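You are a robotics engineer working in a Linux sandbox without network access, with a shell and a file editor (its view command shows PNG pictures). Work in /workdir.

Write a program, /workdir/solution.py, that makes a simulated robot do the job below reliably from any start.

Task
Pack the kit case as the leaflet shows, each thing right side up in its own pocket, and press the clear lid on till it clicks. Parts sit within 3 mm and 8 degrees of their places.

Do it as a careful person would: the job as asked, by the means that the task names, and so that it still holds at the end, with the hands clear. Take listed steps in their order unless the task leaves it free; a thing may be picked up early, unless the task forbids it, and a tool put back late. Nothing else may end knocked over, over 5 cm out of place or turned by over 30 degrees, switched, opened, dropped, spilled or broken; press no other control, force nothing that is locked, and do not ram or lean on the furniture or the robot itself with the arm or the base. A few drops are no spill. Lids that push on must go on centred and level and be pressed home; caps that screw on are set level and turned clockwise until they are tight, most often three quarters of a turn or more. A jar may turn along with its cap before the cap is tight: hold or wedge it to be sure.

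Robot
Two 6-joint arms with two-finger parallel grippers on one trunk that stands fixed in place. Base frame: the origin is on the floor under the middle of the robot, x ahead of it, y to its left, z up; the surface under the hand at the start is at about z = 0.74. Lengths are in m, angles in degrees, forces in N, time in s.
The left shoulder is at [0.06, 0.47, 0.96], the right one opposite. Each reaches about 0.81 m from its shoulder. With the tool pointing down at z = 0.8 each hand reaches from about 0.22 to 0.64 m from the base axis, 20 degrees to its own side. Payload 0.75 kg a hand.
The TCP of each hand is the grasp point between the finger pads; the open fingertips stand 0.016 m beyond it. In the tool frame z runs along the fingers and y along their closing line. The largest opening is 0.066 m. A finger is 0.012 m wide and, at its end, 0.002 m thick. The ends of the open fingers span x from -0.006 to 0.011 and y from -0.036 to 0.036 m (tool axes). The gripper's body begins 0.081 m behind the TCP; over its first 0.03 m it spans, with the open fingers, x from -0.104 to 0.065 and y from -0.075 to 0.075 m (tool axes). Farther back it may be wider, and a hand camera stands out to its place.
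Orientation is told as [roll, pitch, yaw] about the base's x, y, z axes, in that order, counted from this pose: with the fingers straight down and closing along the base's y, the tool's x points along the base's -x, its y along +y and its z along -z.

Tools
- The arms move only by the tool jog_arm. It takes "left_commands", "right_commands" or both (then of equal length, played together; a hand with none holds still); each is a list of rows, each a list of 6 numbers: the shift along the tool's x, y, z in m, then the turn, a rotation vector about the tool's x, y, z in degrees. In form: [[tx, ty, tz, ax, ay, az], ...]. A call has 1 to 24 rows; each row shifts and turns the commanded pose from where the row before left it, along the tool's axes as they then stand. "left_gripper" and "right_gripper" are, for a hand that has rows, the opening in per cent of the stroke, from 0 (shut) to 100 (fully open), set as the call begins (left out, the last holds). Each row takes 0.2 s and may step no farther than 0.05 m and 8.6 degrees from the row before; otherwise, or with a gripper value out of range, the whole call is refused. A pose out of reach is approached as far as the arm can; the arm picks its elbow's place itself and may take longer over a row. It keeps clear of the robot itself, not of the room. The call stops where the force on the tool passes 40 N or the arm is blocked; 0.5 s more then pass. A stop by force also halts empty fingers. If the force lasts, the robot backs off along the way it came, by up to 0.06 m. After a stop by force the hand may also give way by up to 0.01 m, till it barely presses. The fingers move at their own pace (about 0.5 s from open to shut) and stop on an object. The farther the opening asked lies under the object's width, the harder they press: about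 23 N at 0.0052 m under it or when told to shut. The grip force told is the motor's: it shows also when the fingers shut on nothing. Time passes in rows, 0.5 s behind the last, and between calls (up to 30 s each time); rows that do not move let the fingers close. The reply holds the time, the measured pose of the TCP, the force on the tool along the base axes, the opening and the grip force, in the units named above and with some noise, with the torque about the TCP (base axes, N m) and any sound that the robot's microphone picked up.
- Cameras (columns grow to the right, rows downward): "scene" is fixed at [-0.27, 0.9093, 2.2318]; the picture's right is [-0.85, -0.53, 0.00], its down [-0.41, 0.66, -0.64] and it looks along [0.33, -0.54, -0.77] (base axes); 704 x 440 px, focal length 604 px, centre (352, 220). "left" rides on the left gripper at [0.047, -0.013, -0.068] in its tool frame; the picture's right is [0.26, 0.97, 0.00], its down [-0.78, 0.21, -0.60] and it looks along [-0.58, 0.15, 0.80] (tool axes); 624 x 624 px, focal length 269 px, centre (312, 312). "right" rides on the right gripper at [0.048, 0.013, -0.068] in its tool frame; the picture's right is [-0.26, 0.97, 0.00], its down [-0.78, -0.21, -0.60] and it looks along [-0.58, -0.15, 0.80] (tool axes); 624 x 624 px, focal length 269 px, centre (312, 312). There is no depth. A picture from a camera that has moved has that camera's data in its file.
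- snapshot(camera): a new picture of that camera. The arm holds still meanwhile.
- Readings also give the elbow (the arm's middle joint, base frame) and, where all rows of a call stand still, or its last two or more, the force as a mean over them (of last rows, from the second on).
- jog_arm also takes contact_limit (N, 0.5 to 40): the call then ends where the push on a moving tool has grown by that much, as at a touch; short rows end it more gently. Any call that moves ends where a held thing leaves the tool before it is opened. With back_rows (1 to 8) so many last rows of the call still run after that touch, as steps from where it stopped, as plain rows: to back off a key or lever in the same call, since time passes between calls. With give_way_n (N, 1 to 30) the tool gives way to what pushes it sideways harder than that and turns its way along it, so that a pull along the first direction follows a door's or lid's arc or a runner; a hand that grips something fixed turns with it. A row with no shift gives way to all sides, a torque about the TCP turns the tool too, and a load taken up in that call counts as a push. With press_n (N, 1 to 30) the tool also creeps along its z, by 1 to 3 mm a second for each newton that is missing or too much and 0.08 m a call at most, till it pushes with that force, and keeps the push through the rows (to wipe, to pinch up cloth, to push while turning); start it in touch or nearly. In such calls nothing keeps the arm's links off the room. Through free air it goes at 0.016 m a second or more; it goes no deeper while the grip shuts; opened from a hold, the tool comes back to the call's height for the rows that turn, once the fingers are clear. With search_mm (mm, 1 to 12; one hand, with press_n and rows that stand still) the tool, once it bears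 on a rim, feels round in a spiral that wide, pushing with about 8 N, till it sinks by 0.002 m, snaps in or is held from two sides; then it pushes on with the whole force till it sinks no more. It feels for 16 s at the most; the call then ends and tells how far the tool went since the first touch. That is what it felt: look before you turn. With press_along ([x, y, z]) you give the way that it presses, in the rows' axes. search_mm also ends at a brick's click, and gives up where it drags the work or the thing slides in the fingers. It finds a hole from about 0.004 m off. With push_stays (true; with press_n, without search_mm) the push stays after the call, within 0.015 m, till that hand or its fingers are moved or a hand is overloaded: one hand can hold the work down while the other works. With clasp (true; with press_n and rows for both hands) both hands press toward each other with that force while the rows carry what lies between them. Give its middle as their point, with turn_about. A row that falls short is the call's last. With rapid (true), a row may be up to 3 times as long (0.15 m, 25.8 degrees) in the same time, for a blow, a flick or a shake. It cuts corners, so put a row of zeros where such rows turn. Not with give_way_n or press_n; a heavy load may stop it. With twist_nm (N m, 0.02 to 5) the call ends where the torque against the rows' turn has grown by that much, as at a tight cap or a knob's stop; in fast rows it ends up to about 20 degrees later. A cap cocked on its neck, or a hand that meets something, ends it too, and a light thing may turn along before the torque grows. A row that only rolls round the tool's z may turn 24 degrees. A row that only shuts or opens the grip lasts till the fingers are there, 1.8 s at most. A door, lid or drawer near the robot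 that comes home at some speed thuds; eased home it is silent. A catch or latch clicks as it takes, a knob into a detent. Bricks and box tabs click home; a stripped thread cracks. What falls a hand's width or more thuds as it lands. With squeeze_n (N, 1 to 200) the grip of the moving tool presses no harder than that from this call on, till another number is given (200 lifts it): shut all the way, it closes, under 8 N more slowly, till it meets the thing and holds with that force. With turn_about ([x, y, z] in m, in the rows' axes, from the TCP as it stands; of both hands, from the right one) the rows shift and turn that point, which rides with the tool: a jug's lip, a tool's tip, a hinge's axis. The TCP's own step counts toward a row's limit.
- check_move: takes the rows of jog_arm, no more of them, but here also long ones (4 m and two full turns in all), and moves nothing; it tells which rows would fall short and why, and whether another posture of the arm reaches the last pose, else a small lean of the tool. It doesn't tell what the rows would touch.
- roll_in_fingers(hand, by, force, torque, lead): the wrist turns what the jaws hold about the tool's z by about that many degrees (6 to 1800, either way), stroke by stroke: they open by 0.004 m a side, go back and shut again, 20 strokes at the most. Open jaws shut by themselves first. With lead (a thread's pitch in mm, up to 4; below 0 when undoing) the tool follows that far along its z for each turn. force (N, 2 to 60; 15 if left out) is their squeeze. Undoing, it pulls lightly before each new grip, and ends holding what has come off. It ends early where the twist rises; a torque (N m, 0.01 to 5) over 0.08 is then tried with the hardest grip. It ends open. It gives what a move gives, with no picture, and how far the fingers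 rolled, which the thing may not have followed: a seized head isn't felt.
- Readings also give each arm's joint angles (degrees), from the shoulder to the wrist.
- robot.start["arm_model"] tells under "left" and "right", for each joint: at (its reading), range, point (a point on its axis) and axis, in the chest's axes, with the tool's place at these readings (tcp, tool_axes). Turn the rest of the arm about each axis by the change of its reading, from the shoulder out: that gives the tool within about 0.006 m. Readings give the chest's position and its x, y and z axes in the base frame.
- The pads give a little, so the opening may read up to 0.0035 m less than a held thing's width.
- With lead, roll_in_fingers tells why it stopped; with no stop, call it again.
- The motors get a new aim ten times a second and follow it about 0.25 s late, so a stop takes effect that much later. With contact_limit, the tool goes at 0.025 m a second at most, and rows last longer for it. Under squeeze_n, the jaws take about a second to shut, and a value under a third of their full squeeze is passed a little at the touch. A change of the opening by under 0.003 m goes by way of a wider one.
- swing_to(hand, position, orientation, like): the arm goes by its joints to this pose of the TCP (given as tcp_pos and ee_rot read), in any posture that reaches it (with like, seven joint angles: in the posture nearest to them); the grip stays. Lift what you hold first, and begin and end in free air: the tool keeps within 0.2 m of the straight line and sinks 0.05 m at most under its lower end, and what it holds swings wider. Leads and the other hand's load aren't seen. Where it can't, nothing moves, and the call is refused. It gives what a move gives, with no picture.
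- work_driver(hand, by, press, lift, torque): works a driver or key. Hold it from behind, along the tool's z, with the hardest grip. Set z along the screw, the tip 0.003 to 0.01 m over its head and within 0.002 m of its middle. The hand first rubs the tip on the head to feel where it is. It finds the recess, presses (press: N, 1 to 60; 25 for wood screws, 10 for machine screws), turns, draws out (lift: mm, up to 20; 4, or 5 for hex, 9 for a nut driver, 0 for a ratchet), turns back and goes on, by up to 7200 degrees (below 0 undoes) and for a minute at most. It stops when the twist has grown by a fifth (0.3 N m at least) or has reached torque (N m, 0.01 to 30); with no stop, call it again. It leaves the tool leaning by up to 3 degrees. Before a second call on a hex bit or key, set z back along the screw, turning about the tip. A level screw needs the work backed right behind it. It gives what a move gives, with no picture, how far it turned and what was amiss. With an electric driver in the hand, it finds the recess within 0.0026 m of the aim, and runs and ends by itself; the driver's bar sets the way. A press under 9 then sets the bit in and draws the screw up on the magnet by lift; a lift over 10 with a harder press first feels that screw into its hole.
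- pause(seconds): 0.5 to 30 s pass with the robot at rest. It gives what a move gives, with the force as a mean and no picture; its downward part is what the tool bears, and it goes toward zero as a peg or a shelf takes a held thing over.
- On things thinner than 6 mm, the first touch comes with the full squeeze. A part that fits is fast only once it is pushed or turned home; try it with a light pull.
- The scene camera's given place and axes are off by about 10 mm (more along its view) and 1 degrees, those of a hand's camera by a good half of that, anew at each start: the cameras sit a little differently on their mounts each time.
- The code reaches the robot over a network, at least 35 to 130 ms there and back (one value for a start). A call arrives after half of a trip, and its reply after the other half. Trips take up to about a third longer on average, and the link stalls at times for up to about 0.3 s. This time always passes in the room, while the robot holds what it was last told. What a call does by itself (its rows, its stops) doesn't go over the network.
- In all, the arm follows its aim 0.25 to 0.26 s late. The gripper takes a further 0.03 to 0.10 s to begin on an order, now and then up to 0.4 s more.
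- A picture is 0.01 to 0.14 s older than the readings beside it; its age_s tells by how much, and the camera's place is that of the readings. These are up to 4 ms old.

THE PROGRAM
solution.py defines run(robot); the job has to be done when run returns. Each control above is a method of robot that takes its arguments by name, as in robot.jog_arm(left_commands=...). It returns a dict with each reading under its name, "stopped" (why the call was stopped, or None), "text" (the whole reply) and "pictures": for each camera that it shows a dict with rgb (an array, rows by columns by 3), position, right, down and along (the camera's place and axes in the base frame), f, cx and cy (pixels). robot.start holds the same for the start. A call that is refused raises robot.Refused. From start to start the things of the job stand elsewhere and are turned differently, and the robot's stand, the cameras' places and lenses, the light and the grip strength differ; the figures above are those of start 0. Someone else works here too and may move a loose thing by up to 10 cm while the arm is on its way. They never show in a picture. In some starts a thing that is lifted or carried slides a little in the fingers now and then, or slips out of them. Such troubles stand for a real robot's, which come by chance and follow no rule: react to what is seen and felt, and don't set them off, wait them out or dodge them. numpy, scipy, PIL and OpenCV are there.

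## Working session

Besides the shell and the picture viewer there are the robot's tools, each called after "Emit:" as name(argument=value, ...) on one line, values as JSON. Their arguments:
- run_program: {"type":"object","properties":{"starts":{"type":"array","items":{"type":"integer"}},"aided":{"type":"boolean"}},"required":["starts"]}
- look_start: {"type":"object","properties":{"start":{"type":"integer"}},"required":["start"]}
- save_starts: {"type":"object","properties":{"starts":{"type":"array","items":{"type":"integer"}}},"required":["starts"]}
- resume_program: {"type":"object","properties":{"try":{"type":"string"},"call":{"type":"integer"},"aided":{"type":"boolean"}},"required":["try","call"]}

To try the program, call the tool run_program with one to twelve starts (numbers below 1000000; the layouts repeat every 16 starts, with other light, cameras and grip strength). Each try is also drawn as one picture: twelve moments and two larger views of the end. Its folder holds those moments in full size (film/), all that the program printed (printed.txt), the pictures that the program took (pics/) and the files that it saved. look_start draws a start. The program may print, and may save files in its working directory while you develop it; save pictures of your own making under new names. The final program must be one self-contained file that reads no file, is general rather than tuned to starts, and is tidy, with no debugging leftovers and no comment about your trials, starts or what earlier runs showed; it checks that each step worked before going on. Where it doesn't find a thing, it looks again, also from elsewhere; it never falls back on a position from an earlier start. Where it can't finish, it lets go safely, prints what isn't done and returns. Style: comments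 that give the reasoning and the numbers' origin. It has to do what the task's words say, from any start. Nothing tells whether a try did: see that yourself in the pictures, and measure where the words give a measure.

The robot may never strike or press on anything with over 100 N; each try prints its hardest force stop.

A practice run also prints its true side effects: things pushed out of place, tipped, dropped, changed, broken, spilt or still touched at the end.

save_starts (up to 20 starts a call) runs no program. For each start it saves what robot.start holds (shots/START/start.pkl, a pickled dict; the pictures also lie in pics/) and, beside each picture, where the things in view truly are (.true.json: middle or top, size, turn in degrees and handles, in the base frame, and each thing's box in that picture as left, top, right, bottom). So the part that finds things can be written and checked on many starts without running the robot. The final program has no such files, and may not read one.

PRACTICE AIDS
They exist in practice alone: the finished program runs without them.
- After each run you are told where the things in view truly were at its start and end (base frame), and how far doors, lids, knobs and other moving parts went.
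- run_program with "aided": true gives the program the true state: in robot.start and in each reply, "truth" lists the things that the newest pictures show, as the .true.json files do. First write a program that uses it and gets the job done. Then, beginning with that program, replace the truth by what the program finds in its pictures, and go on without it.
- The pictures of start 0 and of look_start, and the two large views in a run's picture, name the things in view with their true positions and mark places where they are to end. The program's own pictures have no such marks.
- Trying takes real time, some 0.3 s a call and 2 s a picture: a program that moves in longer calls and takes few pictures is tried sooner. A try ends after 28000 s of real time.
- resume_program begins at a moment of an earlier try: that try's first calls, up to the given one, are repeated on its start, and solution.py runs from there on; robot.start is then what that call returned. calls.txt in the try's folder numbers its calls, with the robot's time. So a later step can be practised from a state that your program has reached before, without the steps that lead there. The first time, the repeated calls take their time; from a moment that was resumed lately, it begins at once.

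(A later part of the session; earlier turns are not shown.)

```bash
cd /workdir && cat dev/src/90_job*
```

```text
# ---------------------------------------------------------------- a part in the fingers

class Hold:
    """A part in an arm's fingers; grip is its pose in the tool's frame."""

    def __init__(self, arm, part, grip):
        self.arm, self.kind, self.upright, self.grip = arm, part.kind, part.upright, grip
        self.span = span(part.kind, inverse(grip))
        self.seated_grip = grip  # as it was when the part last came to rest in the fingers
        self.missed = False      # whether a push has missed the pocket

    @property
    def place(self):
        return self.arm.tool @ self.grip

    @property
    def firm(self):
        """Whether the fingers stand as far apart as the part is wide; the pads give 1.5 mm."""
        return abs(self.arm.gap + 1.5 * MM - self.span) < 4 * MM

    @property
    def sizes(self):
        return np.r_[TRAY, LID_HEIGHT] if self.kind is LID else self.kind.sizes

    @property
    def extent(self):
        """Points all through the box that it fills, in tool axes."""
        steps = [np.linspace(0, size, int(size / 0.02) + 2) / MM for size in self.sizes]
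        return carry(self.grip, grid(*steps) - self.sizes * [0.5, 0.5, 0])

    def hides(self, view):
        place = view.tool @ self.grip
        return dark_lid_bodies(place) if self.kind is LID else [carry(place, body_points(self.kind))]

    def tool_at(self, place):
        return place @ inverse(self.grip)

    def measure(self, view, sunk=0.0):
        """Sees how the part lies in the fingers, leaving out so much of its foot as is sunk.

        It settles by 0.3 mm; if more, its weight or a push has slid it down or up. A push that
        misses the pocket may also turn it far on the pads.
        """
        if not self.firm:
            raise Trouble(f"the {self.kind.name} has slipped out")
        if not self.upright:
            return  # it is only being set down, and will be looked at there
        kind, shown, expected = self.kind, ([view], [view.open]), view.tool @ self.seated_grip
        yaw, order = 0.3 * DEG * (not kind.round), pad_order(inverse(self.grip))
        fit = fit_part(kind, *shown, expected, np.r_[[0.3 * MM] * 3, 0.2 * DEG, 0.4 * DEG, yaw][order], (2, 2), sunk)
        pads, doubt = pose([0, 0, grip_height(kind)]), np.r_[MM, 0.1 * MM, 3 * MM, 0.3 * DEG, 4 * DEG, yaw][order]
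        leans = [0, -7, 7, -14, 14, -21, 21] if self.missed and not sunk else [0]
        turns = pose(rotation=turn(np.outer(leans, [0, DEG, 0])[:, order[:3]]))
        slid = max((best_fit(kind, *shown, guess, doubt, grid(0, 0, (-6, -3, 0, 3)), sunk)
                    for guess in expected @ pads @ turns @ inverse(pads)), key=lambda fit: fit.closeness)
        a, b = difference(expected, fit.place), difference(expected, slid.place)  # dev
        note('   hand', view.index, fit.seen, fit.closeness, np.r_[a[:3] / MM, a[4] / DEG], '|', slid.closeness, np.r_[b[:3] / MM, b[4] / DEG], 'gap', self.arm.gap / MM)  # dev
        if slid.closeness > fit.closeness + 0.2:
            note('   SLID')  # dev
            fit, self.seated_grip = slid, inverse(view.tool) @ slid.place
        self.grip = inverse(view.tool) @ fit.place

    def line_up(self, mouth):
        """Sets the wrist so that the shoulder alone, sinking, takes the foot through the mouth.

        The wrist's short lever places the part to 0.5 mm; shoulder and elbow come to rest 1 to
        3 mm off. On an arc of one joint it does not matter where that joint comes to rest.
        """
        arm = self.arm
        joints = [1, 3, 4] if self.kind.round else [1, 3, 4, 5]
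        levers = np.array([0, 0, 0, 0.17, 0.2, self.sizes[0] / 2])
        for _ in range(3):
            q = arm.joints

            def miss(values):
                q[joints] = values
                return difference(mouth, arm.true_pose(q) @ self.grip)[[0, 1, 2, 5]][:len(joints)] / MM

            q[joints] = least_squares(miss, q[joints], method="lm").x
            change = np.clip(q - arm.joints, -4 * DEG, 4 * DEG)
            note('   line', (change * levers / MM)[3:], (self.place[2, 3] - mouth[2, 3]) / MM)  # dev
            off = np.abs(change) * levers
            if np.linalg.norm(off) < 0.7 * MM:
                break
            arm.follow([arm.joints + change * (off > 0.2 * MM)])

    def depth_in(self, mouth):
        return -difference(mouth, self.place)[2]

    def sink(self, mouth, depth):
        """Takes the foot to a depth in the mouth by the shoulder alone."""
        arm, drop = self.arm, depth - self.depth_in(mouth)
        change = np.eye(6)[1] * drop / np.linalg.norm((self.place[:3, 3] - SHOULDER[arm.side])[:2])
        arm.follow([arm.joints + change * share for share in (0.4, 0.7, 1)], free=False)

    def bear(self, aim, lead, radius=0.0):
        """The shoulder leans on the foot while the wrist takes it over the aim, or once round it.

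        lead is how far the foot would sink if free; blocked, each millimetre pushes with 0.8 N.
        """
        arm, q = self.arm, self.arm.joints
        if arm.command is None:
            arm.anchor()
        middle, width = arm.dead_band(q)
        _, axes, points = chain(arm.side, q)
        slopes = np.cross(axes, self.place[:3, 3] - points)
        angles = np.arange(11) * 45 * DEG
        around = np.c_[np.cos(angles), np.sin(angles), 0 * angles] * np.c_[[0.7] + [1] * 8 + [0.5, 0]]
        off = np.r_[(aim - self.place)[:2, 3], 0 if self.kind.round else difference(self.place, aim)[5]]
        path = off + (radius * around if radius else np.zeros((3, 3)))
        wrist = np.linalg.solve(np.c_[slopes[3:, :2], axes[3:, 2]].T, path.T).T
        commands = np.tile(backward(arm.side, arm.command), (len(wrist), 1))
        commands[:, 1] = q[1] + middle[1] + width[1] - lead / slopes[1, 2]
        ways = np.sign(np.diff(wrist, axis=0, prepend=0) if radius else wrist) * [1, 1, 0]
        ways[-1] = 0
        commands[:, 3:] = q[3:] + middle[3:] + wrist + ways * width[3:]
        arm.send(commands)


# ---------------------------------------------------------------- the job

class Packer(Bench):
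    def sight(self, part, views):
        """Corrects a loose part's place from close views of it."""
        kind, axes = part.kind, part.place[:3, :3]
        masks = [view.without([] if part.fallen else self.scene.bodies([part]), 2) for view in views]
        lean = 3 * DEG * (lean_of(part.place) > DEG)
        doubt = np.r_[ON_TABLE[:3] @ np.abs(axes), [lean, lean, ON_TABLE[5]] @ np.abs(axes) * [1, 1, not kind.round]]
        fit = best_fit(kind, views, masks, part.place, doubt, grid(*[(-4, 0, 4)] * 2, 0) @ axes)
        d = difference(part.place, fit.place)  # dev
        note('   sight', views[-1].index, fit.hits, fit.share, d[:3] / MM, d[3:] / DEG)  # dev
        # A part that is there shows 0.6 of its outline or more; a leg, whose shaft mirrors the mat,
        # or the lid over the case, only 0.42.
        if fit.share < (0.5 if len(views) == 1 and kind not in (LEG, LID) else 0.35):
            self.scene.refuted.append(part)
            raise Trouble(f"the {kind.name} is not as it was")
        part.place = fit.place

    def take(self, move, part):
        arm, kind, self.last_place = move.arm, part.kind, part.place[:2, 3]

        def wanted():
            return part.place @ move.take @ move.grasp

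        self.travel(arm, raised(wanted(), part.points[:, 2].max() - carry(wanted(), [PAD])[0, 2] + 22 * MM))
        views = [look(arm)]
        self.sight(part, views)
        for _ in range(2):
            arm.reach(wanted(), 2 * MM, opening(kind, move.grasp, move.spare))
            views.append(look(arm))
            self.sight(part, views)
            off = (arm.tool - wanted())[:3, 3]
            if abs(off[2]) < 1.5 * MM and np.linalg.norm(off) < 3 * MM:
                break
        arm.set_gap(0)
        # Closing squares the part up between the pads, but leaves its place along them.
        view = look(arm)
        guess = view.tool @ small_move(difference(view.tool, wanted()) * [1, 0, 1, 0, 1, 0]) @ inverse(move.grasp)
        doubt, order = np.r_[MM, MM, 0.3 * MM, 0.5 * DEG, 0.3 * DEG, DEG * (not kind.round)], pad_order(move.grasp)
        fit = best_fit(kind, [view], [view.open], guess, doubt[order], grid((-2, 0, 2), 0, 0)[:, order[:3]])
        d = difference(guess, fit.place)  # dev
        note('   off', off[:3] / MM, 'held', view.index, fit.seen, fit.closeness, d[:3] / MM, d[3:] / DEG, 'gap', arm.gap / MM)  # dev
        hold = Hold(arm, part, inverse(view.tool) @ fit.place)
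        if not hold.firm:
            raise Trouble(f"the fingers did not get the {kind.name}")
        arm.hold = hold
        self.scene.forget(part)

    def bring(self, hold, place):
        self.travel(hold.arm, hold.tool_at(place))
        view = look(hold.arm)
        hold.measure(view)
        return view

    def let_go(self, hold, spare):
        hold.arm.set_gap(min(hold.span + spare, FULL_GAP))
        hold.arm.hold = None
        hold.arm.go(raised(hold.arm.tool, HOVER))

    def set_down(self, hold, place):
        arm, kind = hold.arm, hold.kind
        view = self.bring(hold, raised(place, 0.025))
        if hold.upright:
            around = carry(place, rectangle(*hold.sizes[:2] + 10 * MM, 0, 3 * MM)[:, :3])
            hidden = hold.hides(view) + self.scene.bodies(lid_height=LID_HEIGHT) + [self.scene.case_body()]
            mat = view.pick(view.painted(dimmed(MAT, 0.5)), around, view.without(hidden, 3))
            note('   spot', view.index, len(mat), mat.mean())  # dev
            if len(mat) > 10 and mat.mean() < 0.25:
                self.scene.failed_spots.append(place[:2, 3])
                raise Trouble(f"the spot for the {kind.name} is not free")

        def off():
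            return middle_of(kind, hold.place) - middle_of(kind, place)

        arm.go(hold.tool_at(raised(place, -MM)), 0.008, free=False)
        for _ in range(2):
            if off()[2] > 1.5 * MM:
                arm.go(raised(arm.tool, -2 * MM - off()[2]), free=False)
        note('   down', off() / MM, difference(place, hold.place)[3:] / DEG)  # dev
        if off()[2] > 6 * MM:
            self.scene.failed_spots.append(place[:2, 3])
            raise Trouble(f"something is under the {kind.name}")
        arm.relax()
        turned = about_z(turn_vector((hold.place @ inverse(place))[:3, :3])[2]) @ place[:3, :3]
        self.scene.note(Part(kind, round_middle(kind, middle_of(kind, place) + off() * [1, 1, 0], turned)))
        self.let_go(hold, SPARE_AT_PICK)

    def sight_case(self, views, hold=None):
        """The case's pose as close views show it."""
        case, through_lid = self.scene.case, bool(hold) and hold.kind is LID
        own = case.outline()

        def outline(eye):
            """Under the lid no pocket is open, but the packed parts show through it."""
            parts = [(pocket.content, part_outline(pocket.kind, carry(inverse(pocket.content), [eye])[0]))
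                     for pocket in case.pockets if through_lid]
            return np.vstack([own] + [moved(place, edges[edges[:, 2] > POCKET_DEPTH]) for place, edges in parts])

        hidden = [] if through_lid else self.scene.bodies()
        masks = [view.without(hidden + (hold.hides(view) if hold else []), 3) for view in views]
        doubt = [3 * MM, 3 * MM, MM, 0.3 * DEG, 0.3 * DEG, DEG]
        fit = Fit(views, masks, outline, case.place, doubt, COARSE)
        if fit.share < 0.45:  # it may have been nudged
            fit = max([fit] + [Fit(views, masks, outline, case.place @ pose(shift), doubt, COARSE)
                               for shift in grid(*[(-6, 0, 6)] * 2, 0)], key=lambda fit: fit.hits)
        d = difference(case.place, fit.place)  # dev
        note('   case', views[-1].index, fit.hits, fit.share, d[:3] / MM, d[3:] / DEG)  # dev
        if fit.share < 0.33:
            raise Trouble("the case is not where it was")
        case.place = levelled(fit.place, FOAM_TOP)
        return fit.place

    def enter(self, hold, in_case):
        """Brings the foot well into a mouth, given in the case's frame; returns the mouth as last seen.

        The bevels guide a foot in from 2 mm off under a push of 5 to 10 N. On the lip a foot reads
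        up to 3 mm deep, as the foam and the arm give.
        """
        arm, kind = hold.arm, hold.kind
        for shift in [(0, 0, 0), (0, 0, 0), (2, 0, 0), (-2, 0, 0), (0, 2, 0), (0, -2, 0)]:
            attempt = hold.__dict__['attempt'] = hold.__dict__.get('attempt', -1) + 1  # dev
            views = [self.bring(hold, raised(self.scene.case.place @ in_case, 0.04))]
            mouth = self.sight_case(views, hold) @ in_case
            for _ in range(3):
                off = difference(raised(mouth, 5 * MM), hold.place)
                if abs(off[2]) > 2.5 * MM or np.linalg.norm(off[:2]) > 3 * MM:
                    arm.go(hold.tool_at(raised(mouth, 5 * MM)))
            views.append(look(arm))
            hold.measure(views[-1], 2 * MM)  # so near, the foot's edge is not told from the pocket's
            if lean_of(inverse(mouth) @ hold.place) > 3 * DEG:  # it has turned in the fingers
                arm.go(hold.tool_at(raised(mouth, 5 * MM)))
            mouth = self.sight_case(views, hold) @ in_case
            aim = mouth @ pose(np.multiply(shift, MM))
            inside = np.clip(sink_depth(kind, hold.tool_at(in_case)) - MM, LEAST_DEPTH, 6 * MM)
            hold.line_up(aim)
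            hold.sink(mouth, 4 * MM)
            note('   sink', difference(mouth, hold.place)[:3] / MM, arm.reply[arm.side + '_force'], 'inside', inside / MM)  # dev
            stage = -1  # dev
            for lead, radius in ((6, 0), (7, 0), (6, 1.5), (13, 0)):
                if hold.depth_in(mouth) < inside:
                    hold.bear(aim, lead * MM, radius * MM)
                    stage += 1  # dev
                    note('   bear', stage, difference(mouth, hold.place)[:3] / MM, arm.reply[arm.side + '_force'])  # dev
            if hold.depth_in(mouth) >= inside:
                pressed = arm.tool
                arm.relax()
                hold.measure(look(arm), max(hold.depth_in(mouth), 0) + 2 * MM)
                note('   ATTEMPT', kind.name, attempt, stage, hold.depth_in(mouth) / MM)  # dev
                if -difference(mouth, pressed @ hold.grip)[2] >= inside - 1.5 * MM:  # else it only slid up
                    return mouth
            hold.missed = True
        raise Trouble(f"the {kind.name} does not go in")

    def insert(self, hold, leave, pocket):
        """Sets a part in its pocket and has a look at it; returns whether that look leaves no doubt."""
        arm, kind = hold.arm, hold.kind
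        pocket.tried = True
        mouth = self.enter(hold, pocket.place @ leave)
        deepest = sink_depth(kind, hold.tool_at(leave))
        if hold.depth_in(mouth) < deepest - 2 * MM:
            arm.go(hold.tool_at(raised(mouth, -deepest)), 0.004, free=False)
        note('   deep', difference(mouth, hold.place)[:3] / MM, deepest / MM)  # dev
        # Fingertips that bear on the foam would drag the case as they part, and stay against the part.
        wanted = max(deepest - MM, LEAST_DEPTH + MM)
        excess = hold.depth_in(mouth) - wanted  # dev
        if hold.depth_in(mouth) > wanted + 0.5 * MM:
            hold.sink(mouth, wanted)
            note('   eased', excess / MM, difference(mouth, hold.place)[:3] / MM)  # dev
        for _ in range(2):
            if hold.depth_in(mouth) < LEAST_DEPTH - 0.5 * MM:  # the joints have sprung back too far
                hold.sink(mouth, wanted)
                note('   RESUNK', difference(mouth, hold.place)[:3] / MM, wanted / MM)  # dev
        # The hand rises a few millimetres askew, so it opens as wide as the neighbours allow.
        terrain = self.scene.terrain()
        spares = [spare for spare in np.linspace(SPARE_AT_RELEASE, SPARE_AT_PICK, 4)
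                  if terrain.crowding(carry(raised(arm.tool, 3 * MM), gripper_points(hold.span + spare))) < 1]
        note('   spare', max(spares, default=SPARE_AT_RELEASE) / MM)  # dev
        pocket.filled = True
        self.let_go(hold, max(spares, default=SPARE_AT_RELEASE))
        view = look(arm)
        seat = self.sight_case([view]) @ raised(pocket.place, -POCKET_DEPTH)
        shown = [view], [view.without(self.scene.bodies([pocket]), 2)]
        doubt = [1.5 * MM, 1.5 * MM, 0.5 * MM, 0.5 * DEG, 0.5 * DEG, 2 * DEG * (not kind.round)]
        fit = fit_part(kind, *shown, seat, doubt, FINE, POCKET_DEPTH)
        d = difference(seat, fit.place)  # dev
        note('   check', view.index, fit.seen, fit.share, fit.closeness, d[:3] / MM, d[3:] / DEG)  # dev
        pocket.filled = fit.share > 0.5 and np.linalg.norm(difference(seat, fit.place)[:3]) < 2.5 * MM
        if not pocket.filled:
            raise Trouble(f"the {kind.name} does not seem to sit in its pocket")
        return fit.share > 0.8  # from this one side, a part that is wedged in the mouth may still show 0.75

    def put_lid_on(self, hold, leave):
        """Sets the lid round the foam and presses till it clicks, which takes 8 to 15 N."""
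        arm = hold.arm
        arm.sounds = ""
        try:
            self.enter(hold, leave)
            for force in (8, 13, 18, 25):
                if "snap" not in arm.sounds:
                    arm.command = None
                    arm.call(arm.robot.jog_arm, **{arm.side + "_commands": [[0] * 6] * 10}, press_n=force,
                             press_along=(-arm.tool[2, :3]).tolist())
                    note('   press', force, arm.reply[arm.side + '_force'], arm.sounds)  # dev
        except Trouble:
            if "snap" not in arm.sounds:
                raise
            # A stop may have backed the hand off, with the shut case hanging from it.
            note('   AFTER CLICK', difference(self.scene.goal(LID), hold.place)[:3] / MM)  # dev
            arm.go(raised(arm.tool, min(TRAY_RIM - hold.place[2, 3], 0)), 0.008, free=False)
        if "snap" not in arm.sounds:
            raise Trouble("the lid does not click")
        arm.relax()
        self.scene.closed = True
        self.scene.note(Part(LID, self.scene.goal(LID)))
        self.let_go(hold, SPARE_AT_PICK)
        look(arm)  # dev

    def back_off(self):
        """Lifts the working hand clear. It keeps a part that it holds well, and lets go of all else."""
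        arm = self.working
        if arm is not None:
            arm.relax()
            if arm.hold:
                self.last_place = arm.tool[:2, 3]
            if not (arm.hold and arm.hold.firm):
                self.scene.lid_lost |= bool(arm.hold) and arm.hold.kind is LID
                arm.hold = None
                arm.set_gap(min(arm.gap + 10 * MM, FULL_GAP))
            arm.go(raised(arm.tool, 0.04 + 0.04 * self.scene.lid_lost))

    def park(self):
        """Sets what is held down on a free spot, if there is one."""
        move = self.hold and plan_move(list(self.arms.values()), self.scene, self.hold, direct=False)
        if move:
            note('   park', move.cost, move.spot[:2, 3] / MM)  # dev
            self.set_down(self.hold, move.spot @ move.leave)

    def recover(self):
        """Takes stock, with an empty hand if it can: a new grasp is a better one, and nothing falls on the way."""
        self.back_off()
        try:
            self.park()
        except Trouble:
            self.back_off()
        self.survey()

    def choose(self):
        """The part to take next, and how: the leaflet's next, unless another has to be moved first."""
        scene, arms = self.scene, list(self.arms.values())
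        kind = scene.next_kind
        for part in scene.loose:
            if part.fallen or (part.kind not in (kind, RING) and soon_hemmed_in(arms, scene, part)):
                move = plan_move(arms, scene, part, direct=part.kind is kind)
                if move:
                    return move, part
        parts = [part for part in scene.loose + [scene.lid] if part and part.kind is kind]
        plans = [(move, part) for part in parts for move in [plan_move(arms, scene, part)] if move]
        if plans:
            return min(plans, key=lambda plan: plan[0].cost)
        for part in parts:
            near = sorted((other for other in scene.loose if other is not part and other.kind is not RING),
                          key=lambda other: np.linalg.norm((other.place - part.place)[:2, 3]))[:3]
            for group in [group for size in (1, 2, 3) for group in combinations(near, size)]:
                for other in group if can_be_taken(arms, scene, part, list(group)) else []:
                    move = plan_move(arms, scene, other, direct=False)
                    if move:
                        return move, other
        raise Trouble(f"no {kind.name} is in {'reach' if parts else 'sight'}")

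    def advance(self):
        """Does the next step of the leaflet, or takes a part a stage nearer to its place."""
        scene = self.scene
        if self.hold is None:
            move, part = self.choose()
            note(part.kind.name, move.arm.side, 'tilt', round(np.arcsin((part.place @ move.take @ move.grasp)[2, 0]) / DEG), 'lean', round(lean_of(part.place) / DEG), 'cost', move.cost, 'relay' * (move.spot is not None), part.place[:2, 3] / MM, 't', max(a.reply['time'] for a in self.arms.values()))  # dev
            self.take(move, part)
        hold = self.hold
        move = plan_move(list(self.arms.values()), scene, hold, direct=hold.kind is scene.next_kind)
        if move is None:
            raise Trouble(f"there is no place in reach for the {hold.kind.name}")
        note('   move', move.cost, move.spot is not None and move.spot[:2, 3] / MM, 'J', move.arm.joints_for(hold.tool_at((scene.goal(hold.kind) if move.spot is None else move.spot) @ move.leave)) / DEG)  # dev
        if move.spot is not None:
            self.set_down(hold, move.spot @ move.leave)
            if not hold.upright and lean_of(move.spot) < DEG:
                self.survey()  # shows whether the right end has come up
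        elif hold.kind is LID:
            self.put_lid_on(hold, move.leave)
        elif not self.insert(hold, move.leave, scene.next_pocket(hold.kind)) or scene.next_kind is LID:
            self.survey()  # all must be right before more is packed round it, or the lid locks it in

    def pack(self):
        """Works through the leaflet; after any trouble it takes stock and goes on from what it finds."""
        for last in (False, False, True):
            try:
                self.scene.take_stock(self.calibrate())
                break
            except SNAGS as trouble:
                note('TROUBLE', trouble, '' if isinstance(trouble, Trouble) else traceback.format_exc())  # dev
                if last:
                    raise
                print(f"Beginning again, because {trouble}.")
        note('found', len(self.scene.loose), self.scene.lid is not None, self.scene.leaflet is not None)  # dev
        moves, troubles, unsure = Counter(), Counter(), False
        while not self.scene.closed:
            step = sum(pocket.filled for pocket in self.scene.case.pockets)
            moves[step] += 1
            try:
                if unsure:
                    self.recover()
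                    unsure = False
                self.advance()
            except SNAGS as trouble:
                note('TROUBLE', trouble, '' if isinstance(trouble, Trouble) else traceback.format_exc())  # dev
                dump()  # dev
                troubles[step] += 1
                unsure = True
                if troubles[step] > 6:
                    raise
                print(f"Taking stock again, because {trouble}.")
            if moves[step] > 20:
                raise Trouble("the work does not get on")

    def put_aside(self):
        """Parks what is still held; failing that, lowers it where it is till it touches."""
        self.back_off()
        self.park()
        if self.hold:
            arm = self.hold.arm
            drop = self.scene.terrain().headroom(carry(arm.tool, self.hold.extent))
            arm.go(raised(arm.tool, -max(drop, 0)), 0.008, free=False)
            self.let_go(self.hold, SPARE_AT_PICK)


def run(robot):
    packer = Packer(robot)
    steps = [packer.rest]
    try:
        packer.pack()
    except SNAGS as trouble:
        unpacked = [pocket.kind.name for pocket in packer.scene.case.pockets if not pocket.filled]
        print(f"Stopped because {trouble}. Not done: {', '.join(unpacked + ['the lid'])}.")
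        steps.insert(0, packer.put_aside)
    for step in steps:
        try:
            step()
        except SNAGS as trouble:
            print(f"While clearing the hands, {trouble}.")
    if packer.scene.closed:
        print("All parts are seen in their pockets, and the lid has clicked.")
```

```bash
cd /workdir && cat dev/src/70_plan*
```

```text
# ---------------------------------------------------------------- choosing a grasp
# Far places are reached only with the fingers leaning outward. A part keeps the lean that it was
# taken with, so one lean has to suit both ends; where none does, it is set down on the way.

PAD = np.array([3, 0, 10]) * MM  # the spot on the pads that is put on the part: 6 mm from the tips
TILTS = np.arange(-30, 56, 5) * DEG
HOVER = 0.05                     # over a grasp: high enough to see under the part that is held
SPARE_AT_PICK, SPARE_AT_RELEASE = 14 * MM, 5 * MM  # opening beyond the part's width
LEAST_DEPTH = 4.5 * MM           # a foot that reads so deep is in its pocket, not on the lip
RELAY_COST, ROLL_COST = 3, 1.5   # of a stop on the way, and of each degree that a part goes in rolled


def grip_height(kind):
    """Of PAD over the part's foot: near the top, as the lower half sinks into the pocket."""
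    if kind is BALL:
        return kind.height / 2
    return kind.height - (11 * MM if kind is LID else 6 * MM + 0.35 * (kind.height - 22 * MM))


def span(kind, grasps):
    """The size of a part between the fingers."""
    return kind.sizes[np.abs(grasps[..., :3, 1]).argmax(-1)]


def opening(kind, grasps, spare):
    return np.minimum(span(kind, grasps) + spare, FULL_GAP)


def along_pads(grasps):
    """The part's level axis that runs along the pads."""
    return np.cross(grasps[..., :3, 1], [0, 0, 1])


def pad_order(grasp):
    """Sorts three shifts and three turns, as for a part held by its width, for one held by this grasp."""
    return [1, 0, 2, 4, 3, 5] if abs(grasp[0, 1]) > 0.7 else [0, 1, 2, 3, 4, 5]


def sink_depth(kind, grasps):
    """How deep a part can go into its pocket while the fingertips stay 1.5 mm over the foam."""
    tips = carry(grasps, [(x, 0, FINGER[0, 0]) for x in FINGER[0, 1:3]])[..., 2].min(-1)
    lower = np.abs(grasps[..., 2, 1]) * opening(kind, grasps, SPARE_AT_RELEASE) / 2  # one tip is, if the hand is rolled
    return np.minimum(tips - lower - 1.5 * MM, POCKET_DEPTH - MM)


def ways_of(kind):
    """The ways to hold a part, each the tool's pose in its frame, and a cost for each.

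    If need be, a box is taken off its middle, nearer by, and a pack by its ends.
    """
    ways = [(0, 0, 0)] + [(-15 * MM, 0, 1)] * (kind in BOXES) + [(0, 90 * DEG, 2)] * (kind is PACK)
    shift, heading, cost = np.repeat(ways, len(TILTS), 0).T
    tilt = np.tile(TILTS, len(ways))
    grasps = pose(np.outer(shift, [1, 0, 0]) + [0, 0, grip_height(kind)], hand_rotation(heading, tilt)) @ pose(-PAD)
    return grasps, cost + (tilt / (45 * DEG)) ** 2


def turns_of(kind, grasps, rolls):
    """By grasp, the turns that leave a part as it is, each rolled about the grip; and a cost for each.

    The pads square up a part that they meet rolled, so it ends up in the fingers all the same.
    """
    heading, roll = (a.ravel() * DEG for a in np.meshgrid(np.arange(0, 360, 10 if kind.round else 180), rolls))
    grip = pose([0, 0, grip_height(kind)])
    rolled = grip @ pose(rotation=turn(along_pads(grasps)[:, None] * roll[:, None])) @ inverse(grip)
    return pose(rotation=about_z(heading)) @ rolled, np.abs(roll) / DEG * 0.7


def grasp_costs(arm, tools, terrain, gaps, slack):
    """How awkward each of the tool poses is; infinite where out of reach or in something's way."""
    costs = np.full(tools.shape[:-2], np.inf)
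    fine = tools[..., 2, 2] < -0.5  # leaning farther, the housing meets the table
    q = arm.joints_for(tools[fine])
    room = np.minimum(leeway(arm.side, q), leeway(arm.side, arm.joints_for(raised(tools[fine], HOVER)))) + slack
    fine[fine], q, room = room > 0, q[room > 0], room[room > 0]
    # A hand that looks outward has its camera on the free side and its wrist far from any end.
    costs[fine] = (0.2 * q[:, 5] ** 2 + 0.5 * q[:, 3] ** 2 + (arm.stretch / q[:, 2]) ** 4
                   + 3 / (1 + room / (2 * DEG)) ** 1.5)
    for gap in np.unique(gaps):
        costs[fine & (gaps == gap)] += terrain.crowding(carry(tools[fine & (gaps == gap)], gripper_points(gap)))
    return costs


def best_turns(arms, terrain, kind, places, grasps, spare, slack=0.0, rolls=(0,)):
    """By arm and grasp, the least cost of that grasp at a place, and the turn that has it."""
    turns, turn_costs = turns_of(kind, grasps, rolls)
    tools, gaps = places @ turns @ grasps[:, None], opening(kind, grasps[:, None], spare)
    costs = turn_costs + np.array([grasp_costs(arm, tools, terrain, gaps, slack) for arm in arms])
    return costs.min(2), turns[np.arange(len(grasps)), costs.argmin(2)]


def picks(arms, terrain, part, grasps):
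    rolls = (0,) if part.kind.round else (0, -8, 8, -16, 16)
    return best_turns(arms, terrain, part.kind, part.place, grasps, SPARE_AT_PICK, rolls=rolls)


def placings(arms, terrain, kind, goal, grasps, slack):
    """By arm and grasp, the least cost of setting a part in with that grasp, and the turn that has it.

    The hand can lean only along a block's sides. Where that does not reach, the block goes in
    rolled and drops level: its play allows for 8 degrees, which bring the wrist 28 mm nearer.
    """
    costs, turns = [], []
    for roll in (0,) if kind.round or kind is LID else (0, -4, 4, -8, 8):
        rolled = pose(rotation=turn(along_pads(grasps) * roll * DEG))
        short = (POCKET_DEPTH - sink_depth(kind, rolled @ grasps)) * (kind is not LID)
        goals = raised(goal, short)[:, None]
        cost, leave = best_turns(arms, terrain, kind, goals, rolled @ grasps, SPARE_AT_RELEASE, slack)
        costs.append(np.where(short > POCKET_DEPTH - LEAST_DEPTH, np.inf, cost + ROLL_COST * abs(roll)))
        turns.append(leave @ rolled)
    # Setting a part in is the delicate end: the more the hand leans, the worse it sees and pushes.
    lean = np.arccos(-grasps[:, 2, 2].clip(-1, 1))
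    return 1.3 * np.min(costs, 0) + (lean / (22 * DEG)) ** 2, np.choose(np.argmin(costs, 0)[..., None, None], turns)


def soon_hemmed_in(arms, scene, part):
    """Whether a part can be taken now, but hardly once the packed parts stand in the hand's way."""
    if reach_to(part.place) < 0.66:
        return False  # so near, the hand is free to stand upright
    grasps, _ = ways_of(part.kind)
    now, later = (picks(arms, scene.terrain([part], full), part, grasps)[0].min() for full in (False, True))
    return later > now + 2 * RELAY_COST


class Move:
    """An arm takes a part at place @ take @ grasp and lets it go at goal @ leave @ grasp.

    spot is the goal where that is only a stop on the way; spare is how wide the fingers come down.
    """

    def __init__(self, cost, arm, grasp, take, leave, spot, spare=SPARE_AT_PICK):
        self.cost, self.arm, self.grasp = cost, arm, grasp
        self.take, self.leave, self.spot, self.spare = take, leave, spot, spare


def all_ways(kind):
    """Grasps on a part from all round, across each of its sizes that the fingers can span."""
    around = about_y(np.arange(0, 360, 10) * DEG)
    around = np.r_[around, about_z(np.pi) @ around]
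    across = [(kind.width, (0, 0, 0)), (kind.height, (90, 0, 0))] + [(kind.length, (0, 0, 90))] * (not kind.round)
    # The spot near the top is for a part that is stuck in a pocket.
    middles = grid((0, -24, 24) if kind in BOXES else 0, 0, kind.height / 2 / MM)
    spots = np.r_[middles, [(0, 0, kind.height - 6 * MM)]][:, None]
    # 3 mm short of the middle, the fingertips clear the table even beside the thinnest part.
    return np.reshape([pose(spots, turn(np.multiply(way, DEG)) @ around) @ pose(-PAD - [0, 0, 3 * MM])
                       for size, way in across if size + SPARE_AT_PICK <= FULL_GAP], (-1, 4, 4))


def can_be_taken(arms, scene, part, without):
    """Whether some hand could take a part if the others named were away."""
    terrain, grasps = scene.terrain([part] + without), ways_of(part.kind)[0] if part.upright else all_ways(part.kind)
    return np.isfinite(best_turns(arms, terrain, part.kind, part.place, grasps, SPARE_AT_PICK)[0].min())


def plan_righting(arms, scene, part):
    """The first of the moves that stand a fallen or hemmed-in part up in the open; else None.

    The hand leans from -40 to 55 degrees, so a move can turn a part by a quarter about the line
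    that the fingers close on. Worth is what it still takes from a place to get the part upright.
    """
    kind, terrain, held = part.kind, scene.terrain([part]), isinstance(part, Hold)
    grasps = np.r_[[inverse(part.grip)], all_ways(kind)] if held else all_ways(kind)
    free = scene.free_places(terrain, (0, 0), kind.sizes.max() / 2 + 25 * MM)
    spots = [place[:2, 3] for place, in free if 0.25 < reach_to(place) < 0.55]
    turns = [about_z(yaw * DEG) @ stance for stance in stances(kind) for yaw in range(0, 360, 45)]
    places = np.array([round_middle(kind, [*spot, TABLE + np.abs(rotation[2]) @ kind.sizes / 2], rotation)
                       for spot in spots[::len(spots) // 14 + 1] for rotation in turns])
    if not len(places):
        return None
    gaps = opening(kind, grasps, SPARE_AT_PICK)
    costs = np.array([[grasp_costs(arm, place @ grasps, terrain, gaps, 0) for arm in arms] for place in places])
    # The less the hand leans and the nearer the middle it grips, the better.
    costs += (grasps[:, :3, 2] @ places[:, 2, :3].T + 1).T[:, None]
    costs += np.linalg.norm(carry(grasps, [PAD])[:, 0] - [0, 0, kind.height / 2], axis=1) / (12 * MM)
    worth = np.where(places[:, 2, 2] > 0.5, 0, np.inf)
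    for _ in range(3):
        onward = (costs + worth[:, None, None]).min(0)
        worth = np.minimum(worth, (costs + onward).min((1, 2)) + 3 * RELAY_COST)
    ends = costs + worth[:, None, None]
    for spare in (SPARE_AT_PICK, SPARE_AT_PICK / 2):
        if held:
            start, turns = np.full(ends.shape[1:], np.inf), np.tile(np.eye(4), ends.shape[1:] + (1, 1))
            start[arms.index(part.arm), 0] = 0
        else:
            start, turns = best_turns(arms, terrain, kind, part.place, grasps, spare)
        total = start + ends
        end, k, way = np.unravel_index(total.argmin(), total.shape)
        if np.isfinite(total.min()):
            note('   righting', spare / MM, start[k, way], costs[end, k, way], worth[end], 'to lean', lean_of(places[end]) / DEG, 'tilt', np.arcsin((places[end] @ grasps[way])[2, 0]) / DEG, 'span', span(kind, grasps[way]) / MM)  # dev
            return Move(total.min(), arms[k], grasps[way], turns[k, way], np.eye(4), places[end], spare)
    return None


def plan_move(arms, scene, part, direct=True):
    """The best next move of a part, to its goal (if direct) or to a spot between; else None.

    The part stands somewhere, or is a Hold, whose arm and grasp are given.
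    """
    if not part.upright:
        return plan_righting(arms, scene, part)
    kind, terrain, held = part.kind, scene.terrain([part]), isinstance(part, Hold)
    grasps, way_costs = ways_of(kind)
    if held:
        grasps, way_costs = np.r_[grasps, [inverse(part.grip)]], np.r_[way_costs, 0]

    def best(start, end, spot=None):
        total = start[0] + end[0] + way_costs
        k, way = np.unravel_index(total.argmin(), total.shape)
        return Move(total[k, way], arms[k], grasps[way], start[1][k, way], end[1][k, way], spot)

    end = placings(arms, terrain, kind, scene.goal(kind), grasps, held * DEG)
    if held:
        start = np.full(end[0].shape, np.inf), end[1]
        start[0][arms.index(part.arm), -1] = 0
    else:
        start = picks(arms, terrain, part, grasps)
    move = best(start, end)
    move.cost += 0 if direct else np.inf
    least = (start[0] + way_costs).min() + (end[0] + way_costs).min() + RELAY_COST
    if move.cost > least + 1:
        # A part that is to wait there must leave its neighbours room to be taken.
        margin = (15 if kind is scene.next_kind else 40) * MM
        room = (TRAY, margin) if kind is LID else ((kind.length - kind.width, 0), kind.width / 2 + margin)
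        spots = scene.free_places(terrain, *room, np.arange(0, 1 if kind.round else 180, 30) * DEG)
        spots.sort(key=lambda places: max(np.linalg.norm(places[0, :2, 3] - SHOULDER[side][:2]) for side in SIDES))
        for places in spots[:12] + spots[12:200:4]:
            for place in places:
                between = best_turns(arms, terrain, kind, place, grasps, SPARE_AT_PICK)
                first = best(start, between, place)
                first.cost += best(between, end).cost + RELAY_COST
                if first.cost < move.cost:
                    move = first
            if move.cost < least + 2:
                break
    if np.isfinite(move.cost):
        return move
    return None if kind is LID else plan_righting(arms, scene, part)


# ---------------------------------------------------------------- the way through the air

def sweep(arm, start, end, speed=0.035):
    """Joint angles that change evenly from start to end, about speed metres and 7 degrees a row."""
    apart = np.linalg.norm(forward(arm.side, end)[:3, 3] - forward(arm.side, start)[:3, 3])
    count = int(max(np.abs(end - start).max() / (7 * DEG), apart / speed)) + 1
    return [start + (end - start) * k / count for k in range(1, count + 1)]


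def route(arm, goal, terrain, points):
    """The lowest way to a tool pose that keeps points (tool axes) 15 mm above all things.

    Straight up, across, and straight down; where the leaflet juts into the sweep, or the height
    is out of reach, the arm draws in toward its shoulder on the way. If it can, it also stays
    above the tallest part, as one may have been moved into the way unseen.
    """
    def lifted(tool, level):
        tools = raised(tool, np.linspace(0, max(0, level - tool[2, 3]), 8))
        return tools[np.cumprod(leeway(arm.side, arm.joints_for(tools[1:])) > -2 * DEG).sum()]

    start, options = arm.tool, []
    for extra in np.arange(0, 0.3, 0.01):
        level = min(start[2, 3], goal[2, 3]) + extra
        ends = [lifted(end, level) for end in (start, goal)]
        first, last = (arm.joints_for(end) for end in ends)
        for draw_in in (0, 0.05, 0.12):
            stops = [first, last]
            for share in (0.15, 0.85) if draw_in else ():
                middle = arm.true_pose(first + (last - first) * share)
                inward = (SHOULDER[arm.side] - middle[:3, 3]) * [1, 1, 0]
                middle = raised(pose(inward / np.linalg.norm(inward) * draw_in) @ middle, max(0, level - middle[2, 3]))
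                stops.insert(-1, arm.joints_for(middle))
            checked = np.array([first] + [q for a, b in zip(stops, stops[1:]) for q in sweep(arm, a, b, 0.015)])
            room = leeway(arm.side, checked)
            if room.min() >= min(-3 * DEG, room[0]):
                swept = carry(arm.true_pose(checked), points)
                lack = max(15 * MM - terrain.headroom(swept).min(), 0)
                low = max(TABLE + VIAL.height + 10 * MM - swept[..., 2].min(), 0)
                options.append((round(lack + 0.1 * low, 4), extra + draw_in, lack, ends, stops))
        if any(option[0] == 0 for option in options):
            break
    _, _, lack, ends, stops = min(options, key=lambda option: option[:2], default=(0, 0, np.inf, 0, 0))
    if lack > 15 * MM:
        raise Trouble(f"the {arm.side} arm has no clear way")
    up = arm.straight(ends[0]) if ends[0][2, 3] > start[2, 3] + MM else []
    down = arm.straight(goal, start=ends[1]) if ends[1][2, 3] > goal[2, 3] + MM else []
    return up + [q for a, b in zip(stops, stops[1:]) for q in sweep(arm, a, b)] + down
```

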